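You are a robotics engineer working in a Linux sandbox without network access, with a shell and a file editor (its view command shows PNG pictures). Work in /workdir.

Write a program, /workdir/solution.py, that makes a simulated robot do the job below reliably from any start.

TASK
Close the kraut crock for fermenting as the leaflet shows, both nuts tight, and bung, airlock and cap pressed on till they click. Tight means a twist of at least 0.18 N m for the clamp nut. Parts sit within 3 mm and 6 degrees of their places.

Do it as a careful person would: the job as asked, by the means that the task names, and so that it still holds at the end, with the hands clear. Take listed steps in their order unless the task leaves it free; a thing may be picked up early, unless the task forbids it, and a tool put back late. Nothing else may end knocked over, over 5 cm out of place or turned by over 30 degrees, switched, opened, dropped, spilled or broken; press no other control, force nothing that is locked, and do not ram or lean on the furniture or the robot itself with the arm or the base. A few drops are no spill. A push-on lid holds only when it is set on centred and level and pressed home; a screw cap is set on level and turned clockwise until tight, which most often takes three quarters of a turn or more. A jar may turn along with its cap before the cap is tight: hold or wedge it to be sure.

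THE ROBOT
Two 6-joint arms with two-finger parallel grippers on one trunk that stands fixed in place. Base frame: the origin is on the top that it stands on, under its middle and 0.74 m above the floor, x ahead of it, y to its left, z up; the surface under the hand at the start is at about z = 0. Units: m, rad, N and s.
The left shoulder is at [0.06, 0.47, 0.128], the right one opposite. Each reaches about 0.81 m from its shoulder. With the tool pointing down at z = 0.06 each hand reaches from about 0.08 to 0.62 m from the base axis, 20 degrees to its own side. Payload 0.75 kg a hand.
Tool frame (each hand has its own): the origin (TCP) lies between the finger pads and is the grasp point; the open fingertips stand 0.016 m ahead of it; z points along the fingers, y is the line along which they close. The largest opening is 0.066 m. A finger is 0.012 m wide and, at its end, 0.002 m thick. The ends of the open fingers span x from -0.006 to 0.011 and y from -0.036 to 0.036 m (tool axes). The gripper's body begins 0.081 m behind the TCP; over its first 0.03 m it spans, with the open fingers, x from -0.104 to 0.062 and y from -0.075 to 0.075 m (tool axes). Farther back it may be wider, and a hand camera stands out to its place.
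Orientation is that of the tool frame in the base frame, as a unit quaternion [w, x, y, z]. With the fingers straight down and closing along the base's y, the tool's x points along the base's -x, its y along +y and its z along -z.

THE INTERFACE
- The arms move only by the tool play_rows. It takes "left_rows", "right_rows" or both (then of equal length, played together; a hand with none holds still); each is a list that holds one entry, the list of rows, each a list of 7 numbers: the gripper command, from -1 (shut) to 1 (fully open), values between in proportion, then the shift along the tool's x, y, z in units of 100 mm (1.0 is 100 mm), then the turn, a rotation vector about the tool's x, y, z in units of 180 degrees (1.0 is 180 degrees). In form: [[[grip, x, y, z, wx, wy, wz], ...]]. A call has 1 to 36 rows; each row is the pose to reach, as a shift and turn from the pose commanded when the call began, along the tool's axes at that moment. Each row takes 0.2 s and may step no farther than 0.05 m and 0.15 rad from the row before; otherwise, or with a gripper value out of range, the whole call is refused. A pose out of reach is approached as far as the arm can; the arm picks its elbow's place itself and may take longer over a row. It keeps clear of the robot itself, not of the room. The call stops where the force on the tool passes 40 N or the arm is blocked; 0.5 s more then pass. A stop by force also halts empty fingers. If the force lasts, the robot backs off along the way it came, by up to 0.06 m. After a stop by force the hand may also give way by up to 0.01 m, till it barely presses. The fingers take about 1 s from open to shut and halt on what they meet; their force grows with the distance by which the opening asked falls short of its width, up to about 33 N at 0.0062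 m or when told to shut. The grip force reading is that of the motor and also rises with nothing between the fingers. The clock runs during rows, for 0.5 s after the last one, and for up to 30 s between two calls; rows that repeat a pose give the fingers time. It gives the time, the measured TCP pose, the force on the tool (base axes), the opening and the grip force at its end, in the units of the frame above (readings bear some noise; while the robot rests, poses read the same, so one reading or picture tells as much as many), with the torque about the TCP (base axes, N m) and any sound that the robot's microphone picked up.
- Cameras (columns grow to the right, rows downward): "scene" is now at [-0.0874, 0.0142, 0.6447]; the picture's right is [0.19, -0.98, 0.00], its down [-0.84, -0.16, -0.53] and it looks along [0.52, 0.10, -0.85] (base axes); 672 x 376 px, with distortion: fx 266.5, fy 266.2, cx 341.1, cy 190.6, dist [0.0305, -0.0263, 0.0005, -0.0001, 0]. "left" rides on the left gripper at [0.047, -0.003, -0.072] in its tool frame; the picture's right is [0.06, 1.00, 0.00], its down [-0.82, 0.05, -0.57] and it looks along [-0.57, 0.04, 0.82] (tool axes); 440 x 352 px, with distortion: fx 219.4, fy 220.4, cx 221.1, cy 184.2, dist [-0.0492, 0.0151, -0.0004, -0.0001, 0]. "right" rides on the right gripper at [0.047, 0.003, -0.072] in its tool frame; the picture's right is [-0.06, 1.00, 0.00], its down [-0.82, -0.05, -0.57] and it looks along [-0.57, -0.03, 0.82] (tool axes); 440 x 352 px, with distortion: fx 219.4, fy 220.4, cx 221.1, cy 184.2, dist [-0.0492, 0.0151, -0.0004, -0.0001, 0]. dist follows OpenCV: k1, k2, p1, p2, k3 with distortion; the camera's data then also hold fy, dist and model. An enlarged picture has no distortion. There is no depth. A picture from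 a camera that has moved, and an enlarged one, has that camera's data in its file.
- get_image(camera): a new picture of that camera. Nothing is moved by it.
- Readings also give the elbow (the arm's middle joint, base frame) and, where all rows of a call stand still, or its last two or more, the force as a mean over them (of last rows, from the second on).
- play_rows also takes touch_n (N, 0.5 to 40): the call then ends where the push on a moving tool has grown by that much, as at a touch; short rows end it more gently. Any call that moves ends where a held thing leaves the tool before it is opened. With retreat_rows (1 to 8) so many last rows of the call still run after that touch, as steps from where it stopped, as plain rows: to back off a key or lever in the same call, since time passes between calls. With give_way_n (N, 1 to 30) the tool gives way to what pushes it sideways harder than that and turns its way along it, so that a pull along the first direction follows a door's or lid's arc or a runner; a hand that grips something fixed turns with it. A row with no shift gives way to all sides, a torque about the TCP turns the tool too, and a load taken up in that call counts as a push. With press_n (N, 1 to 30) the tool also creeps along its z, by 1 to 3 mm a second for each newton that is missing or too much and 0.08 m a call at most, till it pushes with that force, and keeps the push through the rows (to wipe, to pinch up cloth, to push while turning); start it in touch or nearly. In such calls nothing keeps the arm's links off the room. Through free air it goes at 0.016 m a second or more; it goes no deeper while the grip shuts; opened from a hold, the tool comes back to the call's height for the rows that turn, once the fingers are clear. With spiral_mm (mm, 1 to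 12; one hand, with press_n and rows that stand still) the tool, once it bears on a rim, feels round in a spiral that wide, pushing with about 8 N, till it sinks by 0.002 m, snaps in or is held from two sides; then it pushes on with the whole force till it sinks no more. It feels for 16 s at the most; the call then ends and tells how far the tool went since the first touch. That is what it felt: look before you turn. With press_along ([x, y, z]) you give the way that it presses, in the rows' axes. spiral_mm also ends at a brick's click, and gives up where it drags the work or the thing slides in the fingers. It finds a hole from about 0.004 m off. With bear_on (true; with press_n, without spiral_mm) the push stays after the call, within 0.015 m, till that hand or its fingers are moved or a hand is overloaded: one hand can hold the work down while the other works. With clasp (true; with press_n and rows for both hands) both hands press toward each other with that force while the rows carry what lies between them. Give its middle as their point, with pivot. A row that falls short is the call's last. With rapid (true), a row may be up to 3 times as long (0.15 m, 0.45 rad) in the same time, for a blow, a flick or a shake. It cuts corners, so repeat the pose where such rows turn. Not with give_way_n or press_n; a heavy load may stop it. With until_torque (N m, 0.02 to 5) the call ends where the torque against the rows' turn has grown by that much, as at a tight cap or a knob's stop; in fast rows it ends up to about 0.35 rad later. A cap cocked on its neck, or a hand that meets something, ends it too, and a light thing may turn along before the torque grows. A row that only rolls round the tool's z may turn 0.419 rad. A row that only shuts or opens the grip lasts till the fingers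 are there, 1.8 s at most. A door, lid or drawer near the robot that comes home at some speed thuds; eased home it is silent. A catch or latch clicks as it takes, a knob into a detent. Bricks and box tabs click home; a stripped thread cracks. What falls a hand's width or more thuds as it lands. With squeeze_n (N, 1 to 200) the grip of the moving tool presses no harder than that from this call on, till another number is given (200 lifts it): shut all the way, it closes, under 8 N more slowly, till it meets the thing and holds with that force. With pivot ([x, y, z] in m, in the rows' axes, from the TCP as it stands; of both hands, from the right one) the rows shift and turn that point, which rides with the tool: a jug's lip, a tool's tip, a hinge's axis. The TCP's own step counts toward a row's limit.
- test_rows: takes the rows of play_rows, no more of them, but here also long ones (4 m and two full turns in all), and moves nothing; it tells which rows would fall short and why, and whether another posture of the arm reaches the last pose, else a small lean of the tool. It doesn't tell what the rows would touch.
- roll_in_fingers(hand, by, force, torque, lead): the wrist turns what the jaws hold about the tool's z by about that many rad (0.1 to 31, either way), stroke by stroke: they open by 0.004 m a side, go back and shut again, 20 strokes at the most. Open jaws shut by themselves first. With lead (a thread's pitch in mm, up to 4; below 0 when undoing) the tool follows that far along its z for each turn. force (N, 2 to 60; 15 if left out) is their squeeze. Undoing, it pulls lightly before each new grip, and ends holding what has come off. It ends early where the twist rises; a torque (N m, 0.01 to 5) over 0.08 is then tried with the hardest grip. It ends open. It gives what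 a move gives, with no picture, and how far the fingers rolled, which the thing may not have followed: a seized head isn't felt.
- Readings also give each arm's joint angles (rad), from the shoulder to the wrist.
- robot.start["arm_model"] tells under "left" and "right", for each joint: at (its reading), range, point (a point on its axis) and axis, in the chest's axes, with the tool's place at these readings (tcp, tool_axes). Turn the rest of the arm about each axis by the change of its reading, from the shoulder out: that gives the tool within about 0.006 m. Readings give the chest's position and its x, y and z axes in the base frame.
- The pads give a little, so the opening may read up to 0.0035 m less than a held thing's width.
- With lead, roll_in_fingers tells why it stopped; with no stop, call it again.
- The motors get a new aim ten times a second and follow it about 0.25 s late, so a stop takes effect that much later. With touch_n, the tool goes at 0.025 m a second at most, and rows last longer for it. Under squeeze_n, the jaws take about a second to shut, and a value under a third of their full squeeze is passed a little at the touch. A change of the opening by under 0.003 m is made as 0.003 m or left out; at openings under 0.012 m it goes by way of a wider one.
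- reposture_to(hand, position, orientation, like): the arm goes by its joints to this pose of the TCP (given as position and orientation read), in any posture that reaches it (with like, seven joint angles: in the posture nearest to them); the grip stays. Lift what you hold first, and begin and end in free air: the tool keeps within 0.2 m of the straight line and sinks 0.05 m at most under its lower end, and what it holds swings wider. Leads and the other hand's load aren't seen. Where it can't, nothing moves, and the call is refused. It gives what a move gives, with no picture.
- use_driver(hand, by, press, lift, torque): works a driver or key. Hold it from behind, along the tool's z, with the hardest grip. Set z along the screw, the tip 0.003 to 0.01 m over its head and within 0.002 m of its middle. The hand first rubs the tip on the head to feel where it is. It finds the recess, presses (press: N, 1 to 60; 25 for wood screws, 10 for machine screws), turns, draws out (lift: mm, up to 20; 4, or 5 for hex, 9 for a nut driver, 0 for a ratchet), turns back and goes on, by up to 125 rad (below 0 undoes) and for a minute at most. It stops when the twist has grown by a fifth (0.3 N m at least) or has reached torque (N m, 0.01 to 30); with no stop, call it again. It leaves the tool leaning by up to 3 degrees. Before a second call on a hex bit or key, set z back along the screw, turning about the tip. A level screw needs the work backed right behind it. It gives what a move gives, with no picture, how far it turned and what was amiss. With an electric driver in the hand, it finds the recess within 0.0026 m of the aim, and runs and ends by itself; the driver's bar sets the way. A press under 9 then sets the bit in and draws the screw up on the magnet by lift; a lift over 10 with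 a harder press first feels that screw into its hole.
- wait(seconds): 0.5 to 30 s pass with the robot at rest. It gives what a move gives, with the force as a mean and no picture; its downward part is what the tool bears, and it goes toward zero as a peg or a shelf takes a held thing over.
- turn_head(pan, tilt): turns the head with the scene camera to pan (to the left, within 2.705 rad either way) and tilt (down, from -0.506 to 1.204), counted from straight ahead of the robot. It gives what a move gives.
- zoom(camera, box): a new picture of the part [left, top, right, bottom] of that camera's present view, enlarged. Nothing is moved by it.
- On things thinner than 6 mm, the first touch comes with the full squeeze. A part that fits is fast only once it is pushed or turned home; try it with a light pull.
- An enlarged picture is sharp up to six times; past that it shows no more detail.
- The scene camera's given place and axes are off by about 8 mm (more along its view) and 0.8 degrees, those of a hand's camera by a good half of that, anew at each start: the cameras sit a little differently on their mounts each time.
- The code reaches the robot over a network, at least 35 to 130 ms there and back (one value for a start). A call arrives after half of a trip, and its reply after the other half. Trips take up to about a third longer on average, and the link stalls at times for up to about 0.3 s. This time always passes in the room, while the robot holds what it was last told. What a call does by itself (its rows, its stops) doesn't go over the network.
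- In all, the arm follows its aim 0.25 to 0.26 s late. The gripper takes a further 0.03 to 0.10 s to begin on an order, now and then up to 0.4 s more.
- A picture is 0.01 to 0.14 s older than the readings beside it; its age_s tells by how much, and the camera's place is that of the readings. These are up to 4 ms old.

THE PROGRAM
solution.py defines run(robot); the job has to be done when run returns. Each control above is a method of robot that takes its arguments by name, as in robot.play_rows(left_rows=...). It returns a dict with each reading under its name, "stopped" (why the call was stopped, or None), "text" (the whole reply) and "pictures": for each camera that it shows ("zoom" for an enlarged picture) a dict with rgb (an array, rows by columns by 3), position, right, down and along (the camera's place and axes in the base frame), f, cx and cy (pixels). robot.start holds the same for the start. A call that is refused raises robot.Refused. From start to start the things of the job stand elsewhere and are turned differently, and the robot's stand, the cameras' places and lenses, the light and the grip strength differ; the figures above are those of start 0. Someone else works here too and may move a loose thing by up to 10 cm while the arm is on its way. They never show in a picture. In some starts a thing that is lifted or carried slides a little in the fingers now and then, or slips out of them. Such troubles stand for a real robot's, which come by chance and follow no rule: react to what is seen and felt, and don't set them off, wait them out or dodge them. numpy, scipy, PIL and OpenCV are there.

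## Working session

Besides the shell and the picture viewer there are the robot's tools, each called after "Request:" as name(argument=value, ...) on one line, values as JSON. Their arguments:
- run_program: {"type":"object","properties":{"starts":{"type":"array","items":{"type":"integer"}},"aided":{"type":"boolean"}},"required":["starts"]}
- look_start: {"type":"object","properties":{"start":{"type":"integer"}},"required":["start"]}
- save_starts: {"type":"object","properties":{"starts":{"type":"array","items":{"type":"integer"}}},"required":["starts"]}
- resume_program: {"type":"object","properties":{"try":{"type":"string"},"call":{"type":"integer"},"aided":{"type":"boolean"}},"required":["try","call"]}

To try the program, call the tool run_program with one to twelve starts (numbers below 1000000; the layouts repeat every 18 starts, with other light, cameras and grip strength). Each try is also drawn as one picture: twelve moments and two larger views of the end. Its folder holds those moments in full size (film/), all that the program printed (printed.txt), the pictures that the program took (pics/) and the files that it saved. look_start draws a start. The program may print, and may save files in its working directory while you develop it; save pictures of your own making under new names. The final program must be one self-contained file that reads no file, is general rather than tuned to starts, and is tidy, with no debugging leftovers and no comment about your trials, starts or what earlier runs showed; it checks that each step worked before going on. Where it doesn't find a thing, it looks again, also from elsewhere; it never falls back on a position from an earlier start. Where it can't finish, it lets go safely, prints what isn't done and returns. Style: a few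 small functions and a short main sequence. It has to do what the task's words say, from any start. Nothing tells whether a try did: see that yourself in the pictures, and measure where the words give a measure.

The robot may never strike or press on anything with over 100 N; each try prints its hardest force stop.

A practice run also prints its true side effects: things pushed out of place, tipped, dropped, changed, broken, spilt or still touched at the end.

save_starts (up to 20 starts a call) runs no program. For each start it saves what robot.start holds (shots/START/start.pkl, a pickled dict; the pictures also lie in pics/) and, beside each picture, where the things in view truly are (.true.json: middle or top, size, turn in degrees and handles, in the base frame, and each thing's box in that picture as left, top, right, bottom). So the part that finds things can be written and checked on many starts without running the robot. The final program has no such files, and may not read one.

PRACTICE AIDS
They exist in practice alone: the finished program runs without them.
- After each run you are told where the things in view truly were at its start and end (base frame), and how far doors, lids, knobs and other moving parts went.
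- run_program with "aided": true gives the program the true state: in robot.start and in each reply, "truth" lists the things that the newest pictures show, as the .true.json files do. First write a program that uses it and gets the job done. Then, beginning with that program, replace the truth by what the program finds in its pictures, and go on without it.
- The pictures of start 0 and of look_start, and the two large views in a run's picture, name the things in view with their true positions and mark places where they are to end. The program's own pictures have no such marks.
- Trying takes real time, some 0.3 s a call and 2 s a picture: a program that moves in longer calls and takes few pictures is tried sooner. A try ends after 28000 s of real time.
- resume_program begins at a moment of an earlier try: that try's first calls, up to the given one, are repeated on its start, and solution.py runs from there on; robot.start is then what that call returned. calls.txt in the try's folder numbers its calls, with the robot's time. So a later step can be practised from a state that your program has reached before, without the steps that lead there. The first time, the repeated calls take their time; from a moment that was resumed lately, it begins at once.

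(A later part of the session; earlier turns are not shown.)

View /workdir/tmp/a.png

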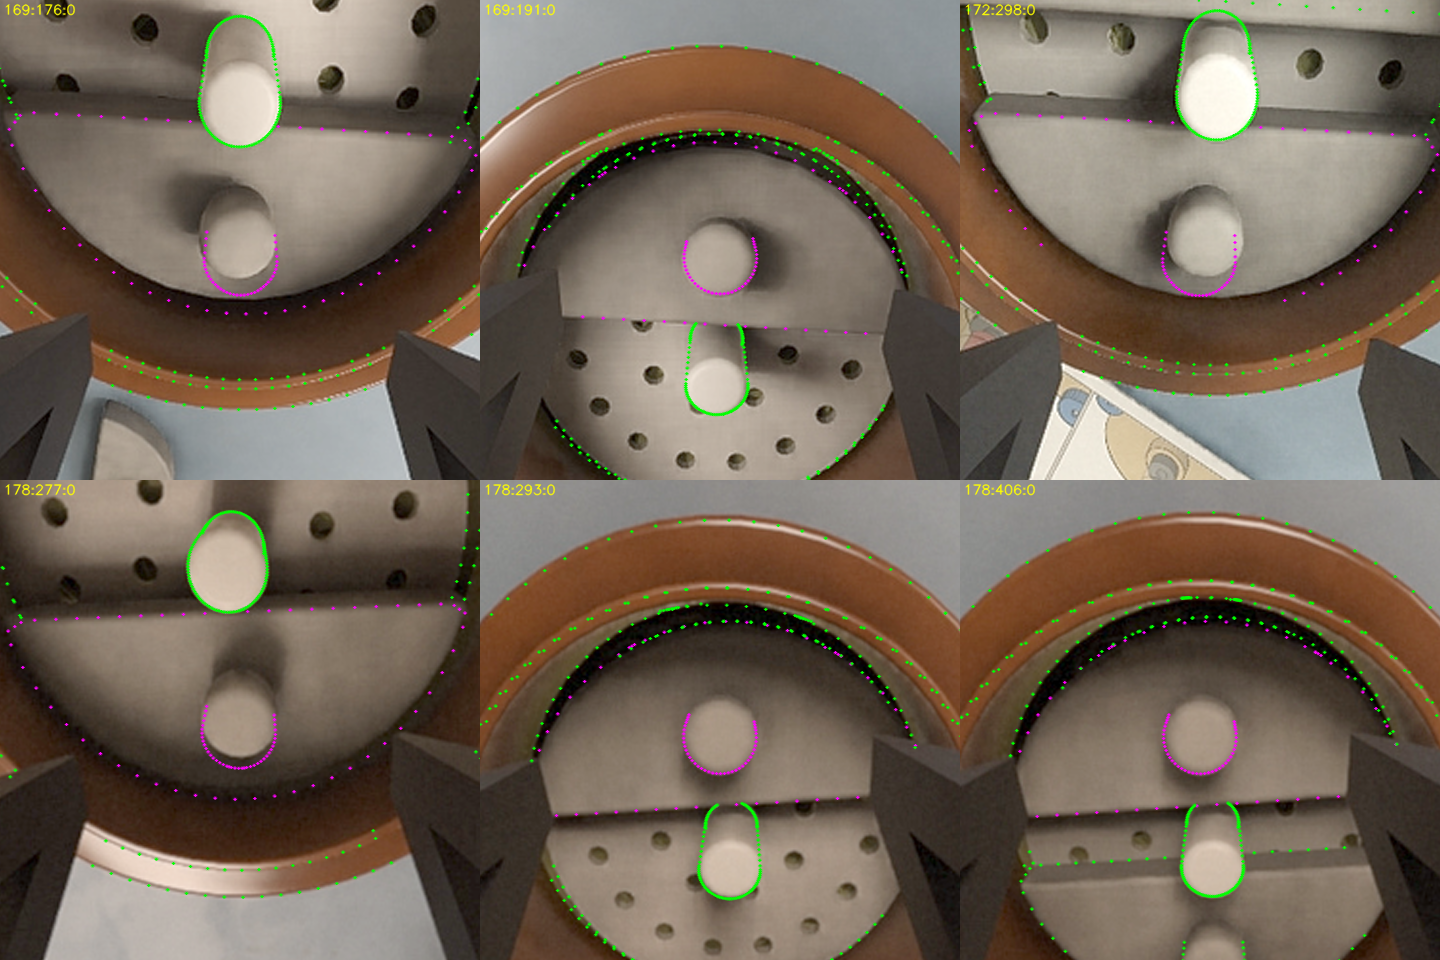

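```bash
cd /workdir && wc -l src/*.py
```

```text
   81 src/a_geometry.py
  124 src/b_shapes.py
  207 src/c_vision.py
  308 src/d_parts.py
  280 src/e_arm.py
  239 src/f_plan.py
  180 src/g_handling.py
  260 src/h_fitting.py
  112 src/i_nuts.py
  129 src/z_main.py
 1920 total
```

```bash
cd /workdir && cat src/h_fitting.py src/z_main.py
```

```text
# ---------------------------------------------------------------- fitting parts

HOME = (2.6, 2.5, 5)


@dataclass
class Seat:
    """A place on another part. What goes there may touch from entry mm above it, and is let go drop mm above it.

    It has gone in if its misfit on the way down is within the leeway, and sits right if that at the end is within the limits.
    """
    on: Part
    offset: np.ndarray
    entry: float
    drop: float = 0
    limits: tuple = (2.6, 2.5, 4.5)
    leeway: tuple = (2.5, 3, 5)

    @property
    def pose(self):
        return self.on.pose @ self.offset

    def target(self, bench, part):
        poses = twins(part.kind, self.pose @ up(self.drop * MM))
        return Target(poses, (self.entry - self.drop + 14) * MM, bench.head.viewpoint[:3, 3])


def swayed(picture, part, pose, pads):
    """The pose, of those turned a little about the finger pads, that fits a picture best.

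    The seal droops from the pads; the cup swings between them.
    """
    turns = itertools.product(np.arange(-12, 13, 1.5), (0, -3, 3, -6, 6))
    poses = [pads @ frame(turn=np.multiply((a, b, 0) if part.kind == 'seal' else (b / 2, a, 0), DEG)) @ inv(pads) @ pose
             for a, b in turns]
    return poses[search(picture, [[(part.shape, pose)] for pose in poses], 4)[0]]


def sight(bench, arm, part, seat):
    """Fits a part and the crock to close-ups from the hand and the head at once, and trims the arm to agree.

    Gives the poses of the part and of its seat.
    """
    held, parts = part is arm.load, bench.assembly(but=part)
    middle = apply(arm.tool @ part.in_hand if held else part.pose, part.shape.middle)
    top = apply(bench.crock.pose, np.array([0, 0, 0.13]))
    part.sunk = part.kind == 'stone' and middle[2] < 0.115
    near = arm.masked(arm.close_up(middle, max(part.shape.radius, 0.06)))
    far = bench.head.close_up((middle + top) / 2, 0.09)
    far.hide_behind(fingers(FINGERS, arm.tool, arm.opening) + [(HAND, arm.tool)], 8)

    def shift(picture, bodies):
        return measure(picture, [bodies], frame(top), 0.008, spread([8, 8, 0.1], [0.01, 0.01, 2]))[0][0] @ inv(bodies[0][1])

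    if held:
        measure_load(arm, near.with_hidden([p.body for p in parts]))
    pose = arm.tool @ part.in_hand if held else part.pose
    bench.move_crock(bench.crock_motion(far.with_hidden([(part.shape, pose)]), parts, 0.008, 15)[0])
    pose = pose if held else part.pose
    if part.kind == 'lid':
        view = shift(near, [(part.shape, pose)]) @ inv(shift(far, [(part.shape, pose)]))
    else:
        view = shift(near.with_hidden([(part.shape, pose)]), [p.body for p in parts])
    if not held:
        pose = measure_one(near, part.shape, [view @ pose], 0.008 if part.sunk else 0.005, spread([3, 3, 1], 2))[0]
    basis = arm.tool @ frame(PAD) if held else frame(middle)
    if held and part.kind in ('seal', 'cup'):
        pose = view @ swayed(far.with_hidden([p.body for p in parts]), part, inv(view) @ pose, inv(view) @ basis)

    def poses(x):
        """The view from the hand, the part in that view, and the poses of the crock's parts."""
        return [nudge_about(top, x[0]) @ view, basis @ nudge(x[1]) @ inv(basis) @ pose,
                *[nudge_about(top, x[2]) @ nudge_about(p.middle, y) @ p.pose for p, y in zip(parts, x[3:])]]

    def scene(x):
        view, pose, *others = poses(x.reshape(-1, 6))
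        bodies = [(p.shape, pose) for p, pose in zip([part] + parts, [inv(view) @ pose] + others)]
        return [[(shape, view @ pose) for shape, pose in bodies], bodies]

    play = {'crock': spread(0.005, 0.004), 'grid': spread([1, 1, 0.5], 0.4), 'stone': spread([1, 1, 0.5], [0.4, 0.4, 1])}
    sway = 0.3 if part.kind in ('bung', 'bell') else [2, 3, 3]
    sigma = [spread([2, 2, 0.7], [0.4, 0.4, 1]), spread([2, 0.5, 1], sway) if held else spread(3, 3),
             spread([2, 2, 0.01], [0.01, 0.01, 1]), *[play.get(p.kind, spread(0.5, 0.4)) for p in parts]]
    result = fit([near, far], scene, np.ravel(sigma), (5, 3, 2, 2))
    own = np.arange(len(result.matched)) % (len(parts) + 1) == 0
    if result.quality(~own) < 0.4:
        raise Trouble('the crock is not where it was')
    if result.quality(own) < (0.1 if held else 0.25):
        raise Trouble(f'the {part.kind} is not seen at the crock')
    view, pose, *others = poses(result.x.reshape(-1, 6))
    if held:
        part.in_hand = inv(arm.tool) @ pose
    arm.trim = inv(view) @ arm.trim
    bench.move_crock(others[0] @ inv(bench.crock.pose))
    return inv(view) @ pose, others[parts.index(seat.on)] @ seat.offset


def sits(bench, arm, part, seat, limits):
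    """Looks at a part that has been let go, and tells whether its misfit is within limits."""
    arm.open(max(HANDLES[part.kind].opening, CLEAR_VIEW) * MM)
    part.pose, part.fitted = seat.pose, False
    try:
        part.pose, seated = sight(bench, arm, part, seat)
    except Trouble:
        part.forget()
        raise
    part.fitted = all(np.less(misfit(part, part.pose, seated), limits))
    if part.fitted:
        part.stand_at(np.r_[part.middle[:2], apply(seated, part.shape.middle)[2]])
    return part.fitted


def check(bench, arm, part, seat, limits):
    if not sits(bench, arm, part, seat, limits):
        raise Trouble(f'the {part.kind} does not sit right')


def sits_already(bench, part, seat):
    """If the part lies about its seat, looks at it from above."""
    if part.jammed or not all(np.less(misfit(part, part.pose, seat.pose), (6, 10, 12))):
        return False
    planner, target = Planner(bench, part), seat.target(bench, part)
    side, twin, grasp = cheapest(planner.costs(target), f'look at the {part.kind}')
    approach(bench, bench.arms[side], up(max(target.hover, 0.035)) @ target.poses[twin] @ planner.grasps[grasp], CLEAR_VIEW)
    return sits(bench, bench.arms[side], part, seat, seat.limits)


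def hover(bench, arm, seat, twin, height, within, clearance=3):
    """Brings the held part by sight to a clearance from which lowering centres it at a height (mm) over its seat."""
    part = arm.load
    for _ in range(3):
        pose, seated = sight(bench, arm, part, seat)
        goal = arm.swung(up(height * MM) @ seated @ twin @ inv(part.in_hand), clearance * MM)
        aside = norm((goal @ part.in_hand - pose)[:2, 3])
        if misfit(part, part.in_hand, part.planned)[2] > 20 or arm.slack(arm.joints_for(goal)) < -0.16:
            raise Trouble(f'the {part.kind} has shifted too far in the fingers')
        arm.settle(goal, within, part.in_hand[:3, 3])
        if aside < 4 * within * MM:
            break
    return seated @ twin


def height_over(arm, seated):
    return (inv(seated) @ arm.tool @ arm.load.in_hand)[2, 3]


def enter(bench, part, seat):
    """Takes a part a little way into its seat. Gives the arm, the part's turn on the seat and its seated pose."""
    target, depth = seat.target(bench, part), max(seat.drop, seat.entry - 6)
    arm, part.at_crock = fetch(bench, part, target), True
    twin = twins(part.kind, np.eye(4))[carry(bench, arm, target)]
    for _ in range(4):
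        hover(bench, arm, seat, twin, seat.entry + 5, 2.5)
        seated = hover(bench, arm, seat, twin, seat.entry, 0.4)
        arm.lower(height_over(arm, seated) - depth * MM)
        pose, seated = sight(bench, arm, part, seat)
        if all(np.less(misfit(part, pose, seated @ up(depth * MM)), seat.leeway)):
            return arm, twin, seated @ twin
        arm.line(up(0.012) @ arm.tool)
    raise Trouble(f'the {part.kind} does not go in')


def set_in(bench, part, seat):
    """Sets a part on its seat, unless it sits there. The cup, which would topple, is pushed home before it is let go."""
    if sits_already(bench, part, seat):
        return
    arm, twin, seated = enter(bench, part, seat)
    if part.kind == 'cup':
        press_gripped(arm, seated @ inv(part.in_hand), part.in_hand[:3, 3], PUSH_FITS['cup'])
    else:
        let_down(bench, arm, seat, twin, seated)
    let_go(arm, relax=part.kind != 'cup')
    check(bench, arm, part, seat, seat.limits)


def let_down(bench, arm, seat, twin, seated):
    """Lowers the held part the rest of the way. The lid's holes run on the studs; other parts are lined up anew."""
    part = arm.load
    loose = part.kind in ('grid', 'stone')
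    if loose or part.kind == 'lid':
        arm.line(up(0.011 * loose) @ seated @ inv(part.in_hand), step=0.004, free=loose)
    for _ in range(4):
        if loose:
            seated = hover(bench, arm, seat, twin, 1, 0.5, 6)
        arm.lower(height_over(arm, seated) - seat.drop * MM)
        if not loose or misfit(part, *sight(bench, arm, part, seat))[0] < 1.2:
            break
    if part.kind == 'lid' and not all(np.less(misfit(part, *sight(bench, arm, part, seat)), (2.6, 3.5, 2.6))):
        raise Trouble('the lid has caught on a stud')


def press_home(arm, goal, point, fits):
    """Presses ever harder until so many push fits are home."""
    with contextlib.suppress(Trouble):
        for force in (0, 4, 8, 12, 16, 20, 26):
            arm.press(goal, force, point)
            if force and arm.ear.fits >= fits:
                return


def press_gripped(arm, goal, point, fits):
    """Presses the gripped cup home, and eases off short of a pull, which would draw the bung."""
    press_home(arm, goal, point, fits)
    with contextlib.suppress(Trouble):
        arm.press(goal, 2, point)


def press_top(bench, part, seat):
    """Presses on a part's top with the fingertips, which straddle the bung's hole. Gives the arm."""
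    leans, opening = np.arange(-40, 41, 5) * DEG, 16 * (part.kind == 'bung')
    tips = np.c_[3.2 - 5 * np.tanh(np.sin(leans) / 0.05), leans * 0, leans * 0 + 16] * MM
    tools = up(2 * part.shape.middle[2]) @ ROUND[:, None] @ spin('y', np.pi - leans) @ frame(-tips)
    arm, turn, lean = reach_over(bench, seat.pose @ tools, Handle((), opening, opening), [part], 0.02)
    check(bench, arm, part, seat, seat.limits)
    goal = seat.pose @ tools[turn, lean]
    arm.open(opening * MM)
    arm.line(up(0.016) @ goal)
    arm.settle(up(0.012) @ goal, 0.8, tips[lean])
    press_home(arm, goal, tips[lean], PUSH_FITS[part.kind])
    arm.relax()
    arm.line(up(0.035) @ goal)
    return arm


def press_cup(bench, part, seat):
    """Grips the cup low from the side, clear of the cap, and presses it till there is a click. Gives the arm."""
    stack, handle = bench.named('bung', 'cup', 'bell', 'cap'), Handle((0, 0, 30), 31.9, 56)
    tools = up(handle.point[2] * MM) @ ROUND[:, None] @ spin('y', np.radians([130, 230])) @ frame(-PAD)
    arm, turn, lean = reach_over(bench, stack[0].pose @ tools, handle, stack, 0.05)
    check(bench, arm, part, seat, seat.limits)
    goal = stack[0].pose @ tools[turn, lean]
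    arm.open(handle.opening * MM)
    arm.settle(up(0.05) @ goal, 1.5, PAD)
    arm.line(up(0.005) @ goal)
    arm.come_down(goal, 0.5, PAD)
    arm.close(handle.force)
    press_gripped(arm, arm.tool, PAD, bench.ear.fits + 1)
    arm.open(handle.opening * MM)
    arm.line(up(0.06) @ goal)
    return arm


def press_on(bench, part, seat):
    """Sets a part on its seat and presses till it and all beneath it have clicked, unless they have.

    A bung that has come loose under the airlock goes home only by a push on the cup.
    """
    if part.fitted and bench.clicked(part):
        return
    set_in(bench, part, seat)
    for count in range(5):
        if bench.clicked(part) and (count or part.kind == 'cup'):
            break
        by_cup = part.kind == 'cup' or (part.kind == 'cap' and (count % 2 or bench.ear.fits < PUSH_FITS['cup']))
        arm = (press_cup if by_cup else press_top)(bench, part, seat)
        check(bench, arm, part, seat, HOME if bench.clicked(part) else seat.limits)
    if not bench.clicked(part):
        part.fitted, part.jammed = False, part.kind != 'cap'
        raise Trouble(f'the {part.kind} did not click')
    bench.ear.fits = PUSH_FITS[part.kind]
# ---------------------------------------------------------------- the job

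# Tool positions (y toward the arm's side) with yaw, lean and the lean's azimuth, from the arm's own azimuth.
LOOKOUTS = [((0.28, 0.28, 0.25), 0.0, 0.1, 0.0), ((0.22, 0.12, 0.25), -1.0, 0.15, -0.8),
            ((0.38, 0.12, 0.25), 1.1, 0.3, 0.3), ((0.47, 0.03, 0.27), 0.0, 0.65, 0.0),
            ((0.30, 0.10, 0.24), 2.4, 0.45, 1.2), ((0.36, 0.16, 0.22), -2.3, 0.45, -1.3)]
FAR_LOOKOUTS = [((0.48, 0.30, 0.22), 1.2, 0.1, 0.0), ((0.45, 0.16, 0.25), 0.0, 0.3, 0.0)]
TRIES = 12


def lookouts(arm, places=LOOKOUTS):
    for position, yaw, lean, toward in places:
        position = np.multiply(position, (1, arm.sign, 1))
        azimuth = np.arctan2(*(position - arm.shoulder)[1::-1])
        yield arm.joints_for(pointing(position, azimuth - arm.sign * yaw, lean, azimuth - arm.sign * toward))


def parking(arm):
    return arm.inverse(pointing(arm.shoulder + (0.24, 0, 0.12)))


def get_ready(robot):
    """Finds the things from the head, and calibrates both arms against them."""
    ear = Ear()
    arms = [Arm(robot, side, ear) for side in ('left', 'right')]
    for arm in arms:
        arm.play([parking(arm)])
        arm.anchor(arm.aim)
        arm.calibrate_mount()
    bench = Bench(Head(robot), arms)
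    bench.take_stock()
    for arm in arms:
        for q in lookouts(arm):
            arm.play([q, q])
            arm.calibrate_joints(arm.overview()[0], [part.body for part in bench.known(bench.named('leaflet'))])
            if len(arm.sightings) > 2:
                bench.spot(arm, bench.parts)
        arm.play([parking(arm)])
    return bench


def look_about(bench, part):
    """Searches the table for a part with the hands' cameras."""
    for arm in bench.arms:
        for q in lookouts(arm, LOOKOUTS + FAR_LOOKOUTS):
            if part.pose is None:
                with contextlib.suppress(Trouble):
                    travel(bench, arm, q)
                bench.spot(arm, [part])
        park(bench, [arm])
    if part.pose is None:
        part.not_at = ()
        raise Trouble(f'the {part.kind} is not to be found')


def survey(bench, part, seat):
    """With the hands empty and out of the way, looks the table over, and searches for the part if need be."""
    clear_hands(bench)
    if bench.crock.pose is None:
        look_about(bench, bench.crock)
    bench.follow_crock()
    bench.refresh()
    if part.pose is None and part.at_crock:
        bench.find_on_crock(part, seat)
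    if part.pose is None:
        look_about(bench, part)


def attempt(bench, step, *details):
    """Carries a step out, starting afresh after trouble."""
    for arm in bench.arms:
        arm.failures.clear()
    for _ in range(TRIES):
        try:
            return step(bench, *details)
        except Exception as trouble:
            print(f'trying again: {trouble}')
            for arm in bench.arms:
                arm.troubled = abs(arm.q - parking(arm)).max() > 0.1
                arm.failures += [arm.tool] * int(arm.troubled)
    raise Trouble('too many tries')


def fit_part(bench, how, part, seat, *details):
    survey(bench, part, seat)
    how(bench, part, seat, *details)


def leaflet_steps(bench):
    """The steps in the leaflet's order: name, how it is done, part, seat and further details."""
    crock, grid, stone, other_stone, seal, lid, nut, other_nut, bung, cup, bell, cap = bench.named(
        'crock', 'grid', 'stone', 'seal', 'lid', 'nut', 'bung', 'cup', 'bell', 'cap')
    half, other_half = (Seat(crock, up(0.0784) @ spin('z', turn), 42, 0.5, (2.4, 2.5, 5)) for turn in (0, np.pi))
    stud, other_stud = (Seat(crock, frame((x * MM, 0, 0.1405)), 8.2, 0, (2, 2, 8)) for x in (STUD, -STUD))
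    socket = Seat(bung, up(0.006), 17, 0, (2.6, 7, 8))
    return [('set the grid in', set_in, grid, Seat(crock, up(0.0746), 45.5)),
            ('set the first stone in', set_in, stone, half),
            ('set the second stone in', set_in, other_stone, other_half),
            ('check the first stone', set_in, stone, half),
            ('check the second stone', set_in, other_stone, other_half),
            ('lay the seal on', set_in, seal, Seat(crock, up(0.115), 5, 2.8, (2.2, 1.6, 1.6), (1.1, 3.7, 5))),
            ('set the lid on', set_in, lid, Seat(crock, up(0.1233), 25.4, 0, (2.4, 1.5, 2), (2.5, 2, 2.1))),
            ('start the first nut', run_down, nut, stud, 0.8),
            ('run the second nut down', run_down, other_nut, other_stud, 0),
            ('run the first nut down', run_down, nut, stud, 0),
            ('tighten the first nut', tighten, nut, stud),
            ('tighten the second nut', tighten, other_nut, other_stud),
            ('check the first nut', tighten, nut, stud),
            ('press the bung in', press_on, bung, Seat(lid, up(0.0145), 11, 4, (5, 7, 12))),
            ('press the airlock in', press_on, cup, socket),
            ('set the bell in', set_in, bell, Seat(cup, up(0.025), 34, 26, (2.8, 2.5, 6))),
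            ('check the airlock', press_on, cup, socket),
            ('press the cap on', press_on, cap, Seat(cup, up(0.052), 7, 4, (2.6, 7, 8), (2.5, 1.5, 5)))]


def run(robot):
    try:
        bench = get_ready(robot)
    except (Trouble, robot.Refused) as trouble:
        print(f'nothing is done: {trouble}')
        return
    steps = leaflet_steps(bench)
    with contextlib.suppress(Trouble):
        while steps:
            attempt(bench, fit_part, *steps[0][1:])
            steps.pop(0)
    with contextlib.suppress(Trouble):
        attempt(bench, clear_hands)
    print('not done: ' + ', '.join(step[0] for step in steps) if steps else 'the crock is closed')
```

```bash
cd /workdir && cat src/a_geometry.py src/b_shapes.py src/c_vision.py
```

```text
"""Closes a kraut crock: grid, stones, seal, lid, nuts, bung, airlock cup, bell and cap.

Parts are found by colour and measured by fitting their outlines to the pictures. Each arm is
calibrated against them, and each part is lined up with its seat by sight before it goes down.
Poses are 4 x 4 matrices in the base frame; shapes are given in mm.
"""
import contextlib
import copy
import functools
import itertools
from dataclasses import dataclass

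import cv2
import numpy as np
from scipy.optimize import least_squares
from scipy.spatial.transform import Rotation

MM = 0.001
DEG = np.pi / 180


class Trouble(Exception):
    """A step did not work out."""


# ---------------------------------------------------------------- poses

def frame(shift=(0, 0, 0), turn=(0, 0, 0)):
    shift, turn = np.broadcast_arrays(np.array(shift, float), np.array(turn, float))
    pose = np.tile(np.eye(4), (shift.size // 3, 1, 1))
    pose[:, :3, :3] = Rotation.from_rotvec(turn.reshape(-1, 3).copy()).as_matrix()
    pose[:, :3, 3] = shift.reshape(-1, 3)
    return pose.reshape(*shift.shape[:-1], 4, 4)


def spin(axis, angle):
    return frame(turn=np.multiply.outer(angle, np.eye(3)['xyz'.index(axis)]))


def up(height):
    return frame(np.multiply.outer(height, (0, 0, 1)))


def nudge(x):
    return frame(x[..., :3], x[..., 3:6])


def nudge_about(point, x):
    return frame(point) @ nudge(x) @ frame(-point)


def twist(pose):
    turn = Rotation.from_matrix(pose[..., :3, :3].reshape(-1, 3, 3)).as_rotvec()
    return np.concatenate([pose[..., :3, 3], turn.reshape(*pose.shape[:-2], 3)], -1)


def inv(pose):
    return np.linalg.inv(pose)


def apply(pose, points):
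    return points @ pose[:3, :3].T + pose[:3, 3]


def norm(v):
    return np.linalg.norm(v, axis=-1)


def unit(v):
    return v / np.maximum(norm(v), 1e-12)[..., None]


def spread(shift, turn):
    """Six standard deviations, from mm and degrees."""
    return np.r_[np.ones(3) * shift * MM, np.ones(3) * turn * DEG]


def tilt(pose):
    return np.arccos(np.clip(pose[..., 2, 2], -1, 1))


# ---------------------------------------------------------------- shapes

def divide(points, step, scale=1):
    points = np.array(points, float)
    runs = [np.linspace(a, b, max(1, int(norm((b - a) * scale) / step + 0.99)), endpoint=False)
            for a, b in zip(points, points[1:])]
    return np.vstack(runs + [points[-1:]])


def lathe(profile, at=(0, 0)):
    r, z = divide(profile, 6 if np.max(profile) > 60 else 4).T
    a = np.linspace(0, 2 * np.pi, 24 if r.max() < 5 else 56 if r.max() < 30 else 96, endpoint=False)
    return np.dstack([at[0] + np.outer(r, np.cos(a)), at[1] + np.outer(r, np.sin(a)), np.outer(z, a * 0 + 1)])


def loft(*outlines, step=5):
    """A solid through outlines of (x, y, z) corners, from the lowest up."""
    corners = np.hstack(outlines)
    rings = np.hsplit(divide([*corners, corners[0]], step * len(outlines) ** 0.5)[:-1], len(outlines))
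    levels = [rings[0] * 0 + rings[0].mean(0), *rings, rings[-1] * 0 + rings[-1].mean(0)]
    runs = [np.linspace(a, b, int(norm(b - a).mean() / step) + 1, endpoint=False) for a, b in zip(levels, levels[1:])]
    return np.vstack(runs + [levels[-1:]])


def at_height(outline, z):
    return [(x, y, z) for x, y in outline]


def oblong(x0, x1, y0, y1, z):
    return np.array([(x0, y0, z), (x1, y0, z), (x1, y1, z), (x0, y1, z)], float)


def block(x0, x1, y, z0, z1, step=5):
    return loft(oblong(x0, x1, -y, y, z0), oblong(x0, x1, -y, y, z1), step=step)


def arc(radius, chord, corners=40):
    a = np.linspace(np.arcsin(chord / radius), np.pi - np.arcsin(chord / radius), corners)
    return radius * np.c_[np.cos(a), np.sin(a)]


def bore(radius, z, x):
    return lathe([(radius + 0.4, z + 0.01), (radius, z), (radius, z - 4)], (x, 0))


class Shape:
    """A mesh of quads, with the edges that may show as outline or crease."""

    def __init__(self, *skins, creases=True):
        faces, edges = [], []
        for skin in skins:
            v = skin * MM
            w = np.roll(v, -1, 1)
            quads = np.stack([v[:-1], w[:-1], w[1:], v[1:]], 2)
            n = unit(np.cross(quads[:, :, 2] - quads[:, :, 0], quads[:, :, 3] - quads[:, :, 1]))
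            faces.append(np.concatenate([quads, n[:, :, None]], 2).reshape(-1, 5, 3))
            edges.append(np.stack([v[1:-1], w[1:-1], n[:-1], n[1:]], 2).reshape(-1, 4, 3))
            edges.append(np.stack([v[:-1], v[1:], np.roll(n, 1, 1), n], 2).reshape(-1, 4, 3))
        faces, edges = np.vstack(faces), np.vstack(edges)
        edges = edges[(edges[:, 2] * edges[:, 3]).sum(1) < 0.99999]
        self.quads, self.normals = faces[:, :4], faces[:, 4]
        self.points, self.along, self.sides = edges[:, :2].mean(1), edges[:, 1] - edges[:, 0], edges[:, 2:]
        self.sharp = ((edges[:, 2] * edges[:, 3]).sum(1) < 0.3) & creases
        corners = faces[:, 0]
        self.cloud = corners[np.unique(np.round(corners / 0.005), axis=0, return_index=True)[1]]
        self.middle = (corners.min(0) + corners.max(0)) / 2
        self.radius = norm(corners - self.middle).max()
        self.area = np.cross(faces[:, 2] - faces[:, 0], faces[:, 3] - faces[:, 1])[:, 2].clip(0).sum() / 2

    def edges_within(self, radius):
        inner, kept = copy.copy(self), norm(self.points[:, :2]) < radius * MM
        inner.points, inner.along, inner.sides, inner.sharp = (a[kept] for a in (self.points, self.along, self.sides, self.sharp))
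        return inner


STUD = 80
SHAPES = {
    'crock': Shape(
        lathe([(49, 0), (59, 5.5), (63.5, 18), (64.5, 98), (65.8, 106), (67.8, 110), (67.8, 113), (67.2, 114.4), (65.7, 115),
               (57.6, 115), (56.8, 115.8), (56.8, 119.1), (56.1, 119.8), (54.7, 119.8), (54, 119.1), (54, 73.5), (0, 73.5)]),
        block(60, 92.7, 13.7, 102, 113.6), block(-92.7, -60, 13.7, 102, 113.6),
        *[lathe([(2.9, 113.6), (2.9, 148.1), (2.3, 148.7), (0, 148.7)], (x, 0)) for x in (STUD, -STUD)]),
    'holder': Shape(block(-60, 60, 25, 0, 23.3), bore(10.6, 23.3, -30), bore(5.6, 23.3, 30)),
    'leaflet': Shape(loft(*[[(x, -98, 4), (x, 53, 4), (x, 53, 265)] for x in (-210, 210)], step=10)),
    'grid': Shape(lathe([(0, 0), (51, 0), (51, 3.8), (7, 3.8), (7, 36), (6.4, 37.4), (5, 38), (0, 38)])),
    'stone': Shape(loft(*[at_height(arc(50 - bevel, 9.15 + bevel, 15), z) for bevel, z in ((0.9, 0), (0, 0.9), (0, 14.25), (0.75, 15))]),
                   lathe([(7.75, 15), (7.75, 27.9), (7, 29.7), (5.15, 30.5), (0, 30.5)], (0, 28.15))),
    'seal': Shape(lathe([(57.8, 4), (57.8, 0.7), (58.5, 0), (65.9, 0), (66.6, 0.7), (66.6, 7.2), (65.9, 7.9), (58.5, 7.9),
                         (57.8, 7.2), (57.8, 4)])),
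    'lid': Shape(loft(*[at_height([(94, 17), *arc(69, 17), (-94, 17), (-94, -17), *-arc(69, 17), (94, -17)], z) for z in (0, 11.4)]),
                 lathe([(21.8, 11.4), (21.8, 25), (10, 25), (10, 11.4)]), bore(3.7, 11.4, STUD), bore(3.7, 11.4, -STUD)),
    'nut': Shape(lathe([(3.1, 5), (3.1, 0), (7, 0), (7, 4), (13.4, 4), (14, 4.6), (14, 14.4), (13.4, 15), (3.1, 15), (3.1, 10)])),
    'bung': Shape(lathe([(0, 0), (8.6, 0), (9.5, 12.2), (15, 12.2), (15, 22.4), (14.2, 23.2), (4.7, 23.2), (4.7, 18)])),
    'cup': Shape(lathe([(0, 0), (4, 0), (4.95, 2), (4.95, 19.2), (15.5, 19.2), (16.5, 20.2), (16.5, 59), (13.7, 59),
                        (13.7, 21), (4.95, 21), (4.95, 51), (2.9, 51), (2.9, 47)]),
                 lathe([(16.4, 36.95), (16.55, 36.95), (16.55, 38.45), (16.4, 38.45)])),
    'bell': Shape(lathe([(0, 0), (10.75, 0), (10.75, 28.2), (9.75, 29.2), (0, 29.2)])),
    'cap': Shape(lathe([(0, 0), (19.85, 0), (19.85, 10.3), (18.85, 11.3), (0, 11.3)])),
}

# Deep in the crock, a stone's round edge can't be told from the foot of the wall.
SUNK_STONE = SHAPES['stone'].edges_within(46)
DRUM = Shape(lathe([(0, -150), (71, -150), (71, -8), (0, -8)]))
ARM_BASE = Shape(lathe([(0, 0), (106, 0), (106, 12), (72, 12), (72, 100), (50, 160), (0, 160)]))
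POST = Shape(lathe([(0, 0), (45, 0), (45, 10), (0, 10)]), loft(oblong(-25, 25, -25, 25, 0), oblong(-90, -45, -22, 22, 480), step=9))
HAND = Shape(block(-30, 30, 75, -110, -70, 16), block(36, 62, 16, -110, -63, 12), block(-115, -30, 28, -135, -82, 16),
             block(-40, 40, 40, -240, -110, 22))


def finger(back):
    """The finger on the +y side, from its tip to `back` along the tool's z."""
    tip = np.array([(-1.75, 0, 16), (8.16, 0, 16), (8.16, 1.6, 16), (-1.75, 1.6, 16)])
    knuckle = np.array([(-11, 1.6, -20), (14, 1.6, -20), (15.5, 17, -20), (-6, 12, -20)])
    skin = loft(tip + (knuckle - tip) * (16 - back) / 36, tip, step=2 if back > -30 else 8)
    return [Shape(s, creases=False) for s in (skin, skin[:, ::-1] * (1, -1, 1))]


FINGER_TIPS, FINGERS = finger(-20), finger(-60)


def fingers(shapes, tool, opening):
    return [(shape, tool @ frame((0, side * opening / 2, 0))) for shape, side in zip(shapes, (1, -1))]


# ---------------------------------------------------------------- fitting shapes to pictures

def camera_pose(shot):
    axes = Rotation.from_matrix(np.array([shot['right'], shot['down'], shot['along']]).T)
    return frame(shot['position'], axes.as_rotvec())


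class Picture:
    def __init__(self, shot, pose):
        self.pose, self.rgb = pose, shot['rgb']
        self.f, self.centre = shot['f'], np.array([shot['cx'], shot['cy']])
        self.size = np.array(self.rgb.shape[1::-1])
        lab = cv2.cvtColor(self.rgb.astype(np.float32) / 255, cv2.COLOR_RGB2Lab)
        self.lab = cv2.GaussianBlur(lab, (0, 0), 0.6) * np.float32([1, 1.5, 1.5])
        self.screen, self.tints = np.full(self.rgb.shape[:2], 9, np.float32), None

    def pixels(self, pose, points):
        seen = apply(inv(self.pose) @ pose, points)
        return self.centre + self.f * seen[..., :2] / np.maximum(seen[..., 2:], 0.005), seen[..., 2]

    def on_level(self, pixels, height):
        rays = np.concatenate([(pixels - self.centre) / self.f, np.ones_like(pixels[..., :1])], -1) @ self.pose[:3, :3].T
        return self.pose[:3, 3] + rays * (height - self.pose[2, 3]) / np.minimum(rays[..., 2:], -0.01)

    def depths(self, bodies):
        """Depth map of (shape, pose) pairs."""
        depth, outlines, ranges = np.full_like(self.screen, 9), [np.zeros((0, 4, 2))], [[]]
        for shape, pose in bodies:
            eye = (inv(pose) @ self.pose)[:3, 3]
            uv, z = self.pixels(pose, shape.quads[(shape.normals * (eye - shape.quads[:, 0])).sum(1) > 0])
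            shown = (z.min(1) > 0.005) & (uv.max(1) > 0).all(1) & (uv.min(1) < self.size).all(1)
            outlines.append(uv[shown])
            ranges.append(z[shown].mean(1))
        outlines, ranges = np.rint(np.vstack(outlines) * 8).astype(np.int32), np.concatenate(ranges)
        for i in np.argsort(-ranges):
            cv2.fillConvexPoly(depth, outlines[i], ranges[i], 8, 3)
        return depth

    def hide_behind(self, bodies, margin=4):
        self.screen = np.minimum(self.screen, cv2.erode(self.depths(bodies), np.ones((2 * margin + 1,) * 2)))

    def with_hidden(self, bodies):
        """A copy in which what lies behind the bodies is left out."""
        picture = copy.copy(self)
        picture.hide_behind(bodies, 2)
        return picture

    def visible(self, shape, pose, depth):
        """Indices of the shape's edges that should show."""
        front = (shape.sides * ((inv(pose) @ self.pose)[:3, 3] - shape.points)[:, None]).sum(2) > 0
        uv, z = self.pixels(pose, shape.points)
        edge = (front[:, 0] != front[:, 1]) | (shape.sharp & front.all(1))
        i = np.flatnonzero(edge & (z > 0.01) & (uv > 4).all(1) & (uv < self.size - 5).all(1))
        u, v = np.rint(uv[i]).astype(int).T
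        return i[z[i] < np.minimum(cv2.dilate(depth, np.ones((3, 3))), self.screen)[v, u] + 0.004]

    def edges(self, shape, pose, i):
        """Middles, directions and weights (by length) of edges in the picture."""
        uv = self.pixels(pose, shape.points[i])[0]
        along = (self.pixels(pose, shape.points[i] + shape.along[i] / 10)[0] - uv) * 10
        return uv, unit(along), np.minimum(norm(along) / 5, 2)

    def match(self, shape, pose, i, reach):
        """For each edge: the best step in the picture within reach pixels, its normal, weight and strength."""
        uv, along, length = self.edges(shape, pose, i)
        if not len(i):
            return uv, along, length, length
        across, offsets = along[:, ::-1] * (1, -1), np.arange(-2 * reach - 3, 2 * reach + 4) / 2
        profile = sum(sample(self.lab, (uv + k * along)[:, None] + offsets[:, None] * across[:, None])
                      for k in (-1.5, 0, 1.5)) / 3
        steps = norm(profile[:, 2:] - profile[:, :-2])
        a, b, c, offsets = steps[:, :-2], steps[:, 1:-1], steps[:, 2:], offsets[2:-2]
        peaks = b * (b > a) * (b >= c)
        best = np.arange(len(i)), np.argmax(peaks * np.exp(-(offsets / reach) ** 2), 1)
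        offset = offsets[best[1]] + np.clip((a - c) / np.minimum(a - 2 * b + c, -1e-6), -1, 1)[best] / 4
        return uv + offset[:, None] * across, across, length, peaks[best] ** 2 / (peaks[best] ** 2 + 25)


def sample(image, uv):
    return cv2.remap(image, uv.astype(np.float32), None, cv2.INTER_LINEAR, borderMode=cv2.BORDER_REPLICATE)


@dataclass
class Fit:
    x: np.ndarray
    covariance: np.ndarray
    matched: np.ndarray
    expected: np.ndarray

    def quality(self, bodies=slice(None)):
        """Share of the visible edges that were found."""
        return self.matched[bodies].sum() / max(self.expected[bodies].sum(), 10)


def fit(pictures, scene, sigma, reaches=(8, 5, 3, 2, 2), start=None):
    """Finds the x (prior: 0 +- sigma) for which scene(x), one list of (shape, pose) a picture, fits best."""
    x = np.zeros(len(sigma)) if start is None else start
    for reach in reaches:
        found = []
        for picture, bodies in zip(pictures, scene(x)):
            depth = picture.depths(bodies)
            for shape, pose in bodies:
                i = picture.visible(shape, pose, depth)
                found.append((picture, i, *picture.match(shape, pose, i, reach)))

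        def misfit(y):
            return np.concatenate([((picture.pixels(pose, shape.points[i])[0] - uv) * across).sum(1)
                                   for (shape, pose), (picture, i, uv, across, *_)
                                   in zip(itertools.chain(*scene(y)), found)])

        length, strength = (np.concatenate([f[k] for f in found]) for k in (4, 5))
        before = misfit(x)
        slopes = np.stack([(misfit(x + step / 1000) - before) * 1000 for step in np.diag(sigma)], 1)
        after = before
        for scale in np.maximum(0.35, reach / 3 * 0.75 ** np.arange(8)):
            weight = length * strength / (1 + (after / scale) ** 2) ** 2 / (1 + scale ** 2)
            covariance = inv(slopes.T @ (weight[:, None] * slopes) + np.eye(len(x)))
            step = -covariance @ (slopes.T @ (weight * before) + x / sigma)
            after = before + slopes @ step
        x = x + step * sigma
    body = np.repeat(np.arange(len(found)), [len(f[1]) for f in found])
    matched, expected = (np.bincount(body, length * hit, len(found)) for hit in ((abs(after) < 1) & (strength > 0.2), 1))
    return Fit(x, covariance * np.outer(sigma, sigma), matched, expected)


def search(picture, scenes, reach):
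    """Slides each list of (shape, pose) up to reach pixels across the picture; gives the best one's index and shift."""
    step = max(1.0, reach / 14)
    lab = cv2.GaussianBlur(picture.lab, (0, 0), step * 0.7)
    gx, gy = (cv2.Sobel(lab, -1, *d) * step for d in ((1, 0), (0, 1)))
    steps = np.array([norm(gx * np.sin(a) - gy * np.cos(a)) for a in np.arange(12) * np.pi / 12])
    steps = (steps - np.roll(steps, 6, 0)) / (steps + 30) * (picture.screen > 0.12)
    steps = np.pad(steps, [(0, 0)] + [(int(reach) + 2,) * 2] * 2)
    offsets = np.arange(-reach, reach + 0.1, step)
    shifts, scores = np.stack(np.meshgrid(offsets, offsets), -1).reshape(-1, 1, 2), []
    for bodies in scenes:
        depth = picture.depths(bodies)
        edges = [picture.edges(shape, pose, picture.visible(shape, pose, depth)) for shape, pose in bodies]
        uv, along, length = (np.concatenate(column) for column in zip(*edges))
        some = slice(None, None, len(uv) // 400 + 1)
        u, v = np.rint(uv[some] + shifts + int(reach) + 2).astype(int).transpose(2, 0, 1)
        bins = np.rint(np.arctan2(along[some, 1], along[some, 0]) * 12 / np.pi).astype(int) % 12
        scores.append(steps[bins, v, u] @ length[some] / (length[some].sum() + 10))
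    best, shift = np.unravel_index(np.argmax(scores), np.shape(scores))
    return best, shifts[shift, 0]


def measure(picture, scenes, basis, reach, sigma):
    """Fits the likeliest list of (shape, pose) as one body that lies up to reach metres aside.

    It shifts along and turns about the axes of basis. Gives the new poses and the fit's quality.
    """
    def fitted(bodies, start):
        def scene(x):
            return [[(shape, basis @ nudge(x) @ inv(basis) @ pose) for shape, pose in bodies]]

        result = fit([picture], scene, sigma, (10, 8, 5, 3, 2, 2) if start.any() else (6, 4, 3, 2, 2), start)
        return [pose for _, pose in scene(result.x)[0]], result.quality()

    uv, distance = picture.pixels(basis, np.eye(4, 3, -1) * MM)
    best, shift = search(picture, scenes, reach * picture.f / distance[0])
    slopes = (uv[1:] - uv[0]).T / MM * sigma[:3]
    start = np.r_[sigma[:3] * (shift @ inv(slopes @ slopes.T + np.eye(2)) @ slopes), 0, 0, 0]
    return max(fitted(scenes[0], np.zeros(6)), fitted(scenes[best], start), key=lambda found: found[1])


def measure_one(picture, shape, poses, reach, sigma, basis=None):
    basis = frame(apply(poses[0], shape.middle)) if basis is None else basis
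    (pose,), quality = measure(picture, [[(shape, pose)] for pose in poses], basis, reach, sigma)
    return pose, quality


class Camera:
    """Subclasses give lens (a whole picture), viewpoint and shoot(box)."""

    def whole(self):
        return self.shoot([0, 0, *self.lens.size.tolist()])

    def close_up(self, point, radius):
        x, y, z = apply(inv(self.viewpoint), point)
        z, size = max(z, 0.01), self.lens.size
        height = np.clip(2.4 * self.lens.f * max(radius, 0.04) / z + 8, size[1] / 6, size[1])
        half = size * height / size[1] / 2
        centre = np.clip(self.lens.centre + self.lens.f * np.array([x, y]) / z, half, size - half)
        return self.shoot(np.r_[centre - half, centre + half].round(1).tolist())


class Head(Camera):
    def __init__(self, robot):
        self.robot, self.correction = robot, np.eye(4)
        robot.turn_head(pan=0.0, tilt=1.0)
        shot = robot.get_image(camera='scene')['pictures']['scene']
        self.lens = Picture(shot, camera_pose(shot))

    @property
    def viewpoint(self):
        return self.correction @ self.lens.pose

    def shoot(self, box):
        shot = self.robot.zoom(camera='scene', box=box)['pictures']['zoom']
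        return Picture(shot, self.correction @ camera_pose(shot))

    def overview(self):
        return [self.shoot((np.tile(self.lens.size, 2) * (x, y, x + 0.54, y + 0.54)).round().tolist())
                for x in (0.0, 0.46) for y in (0.08, 0.46)]
```

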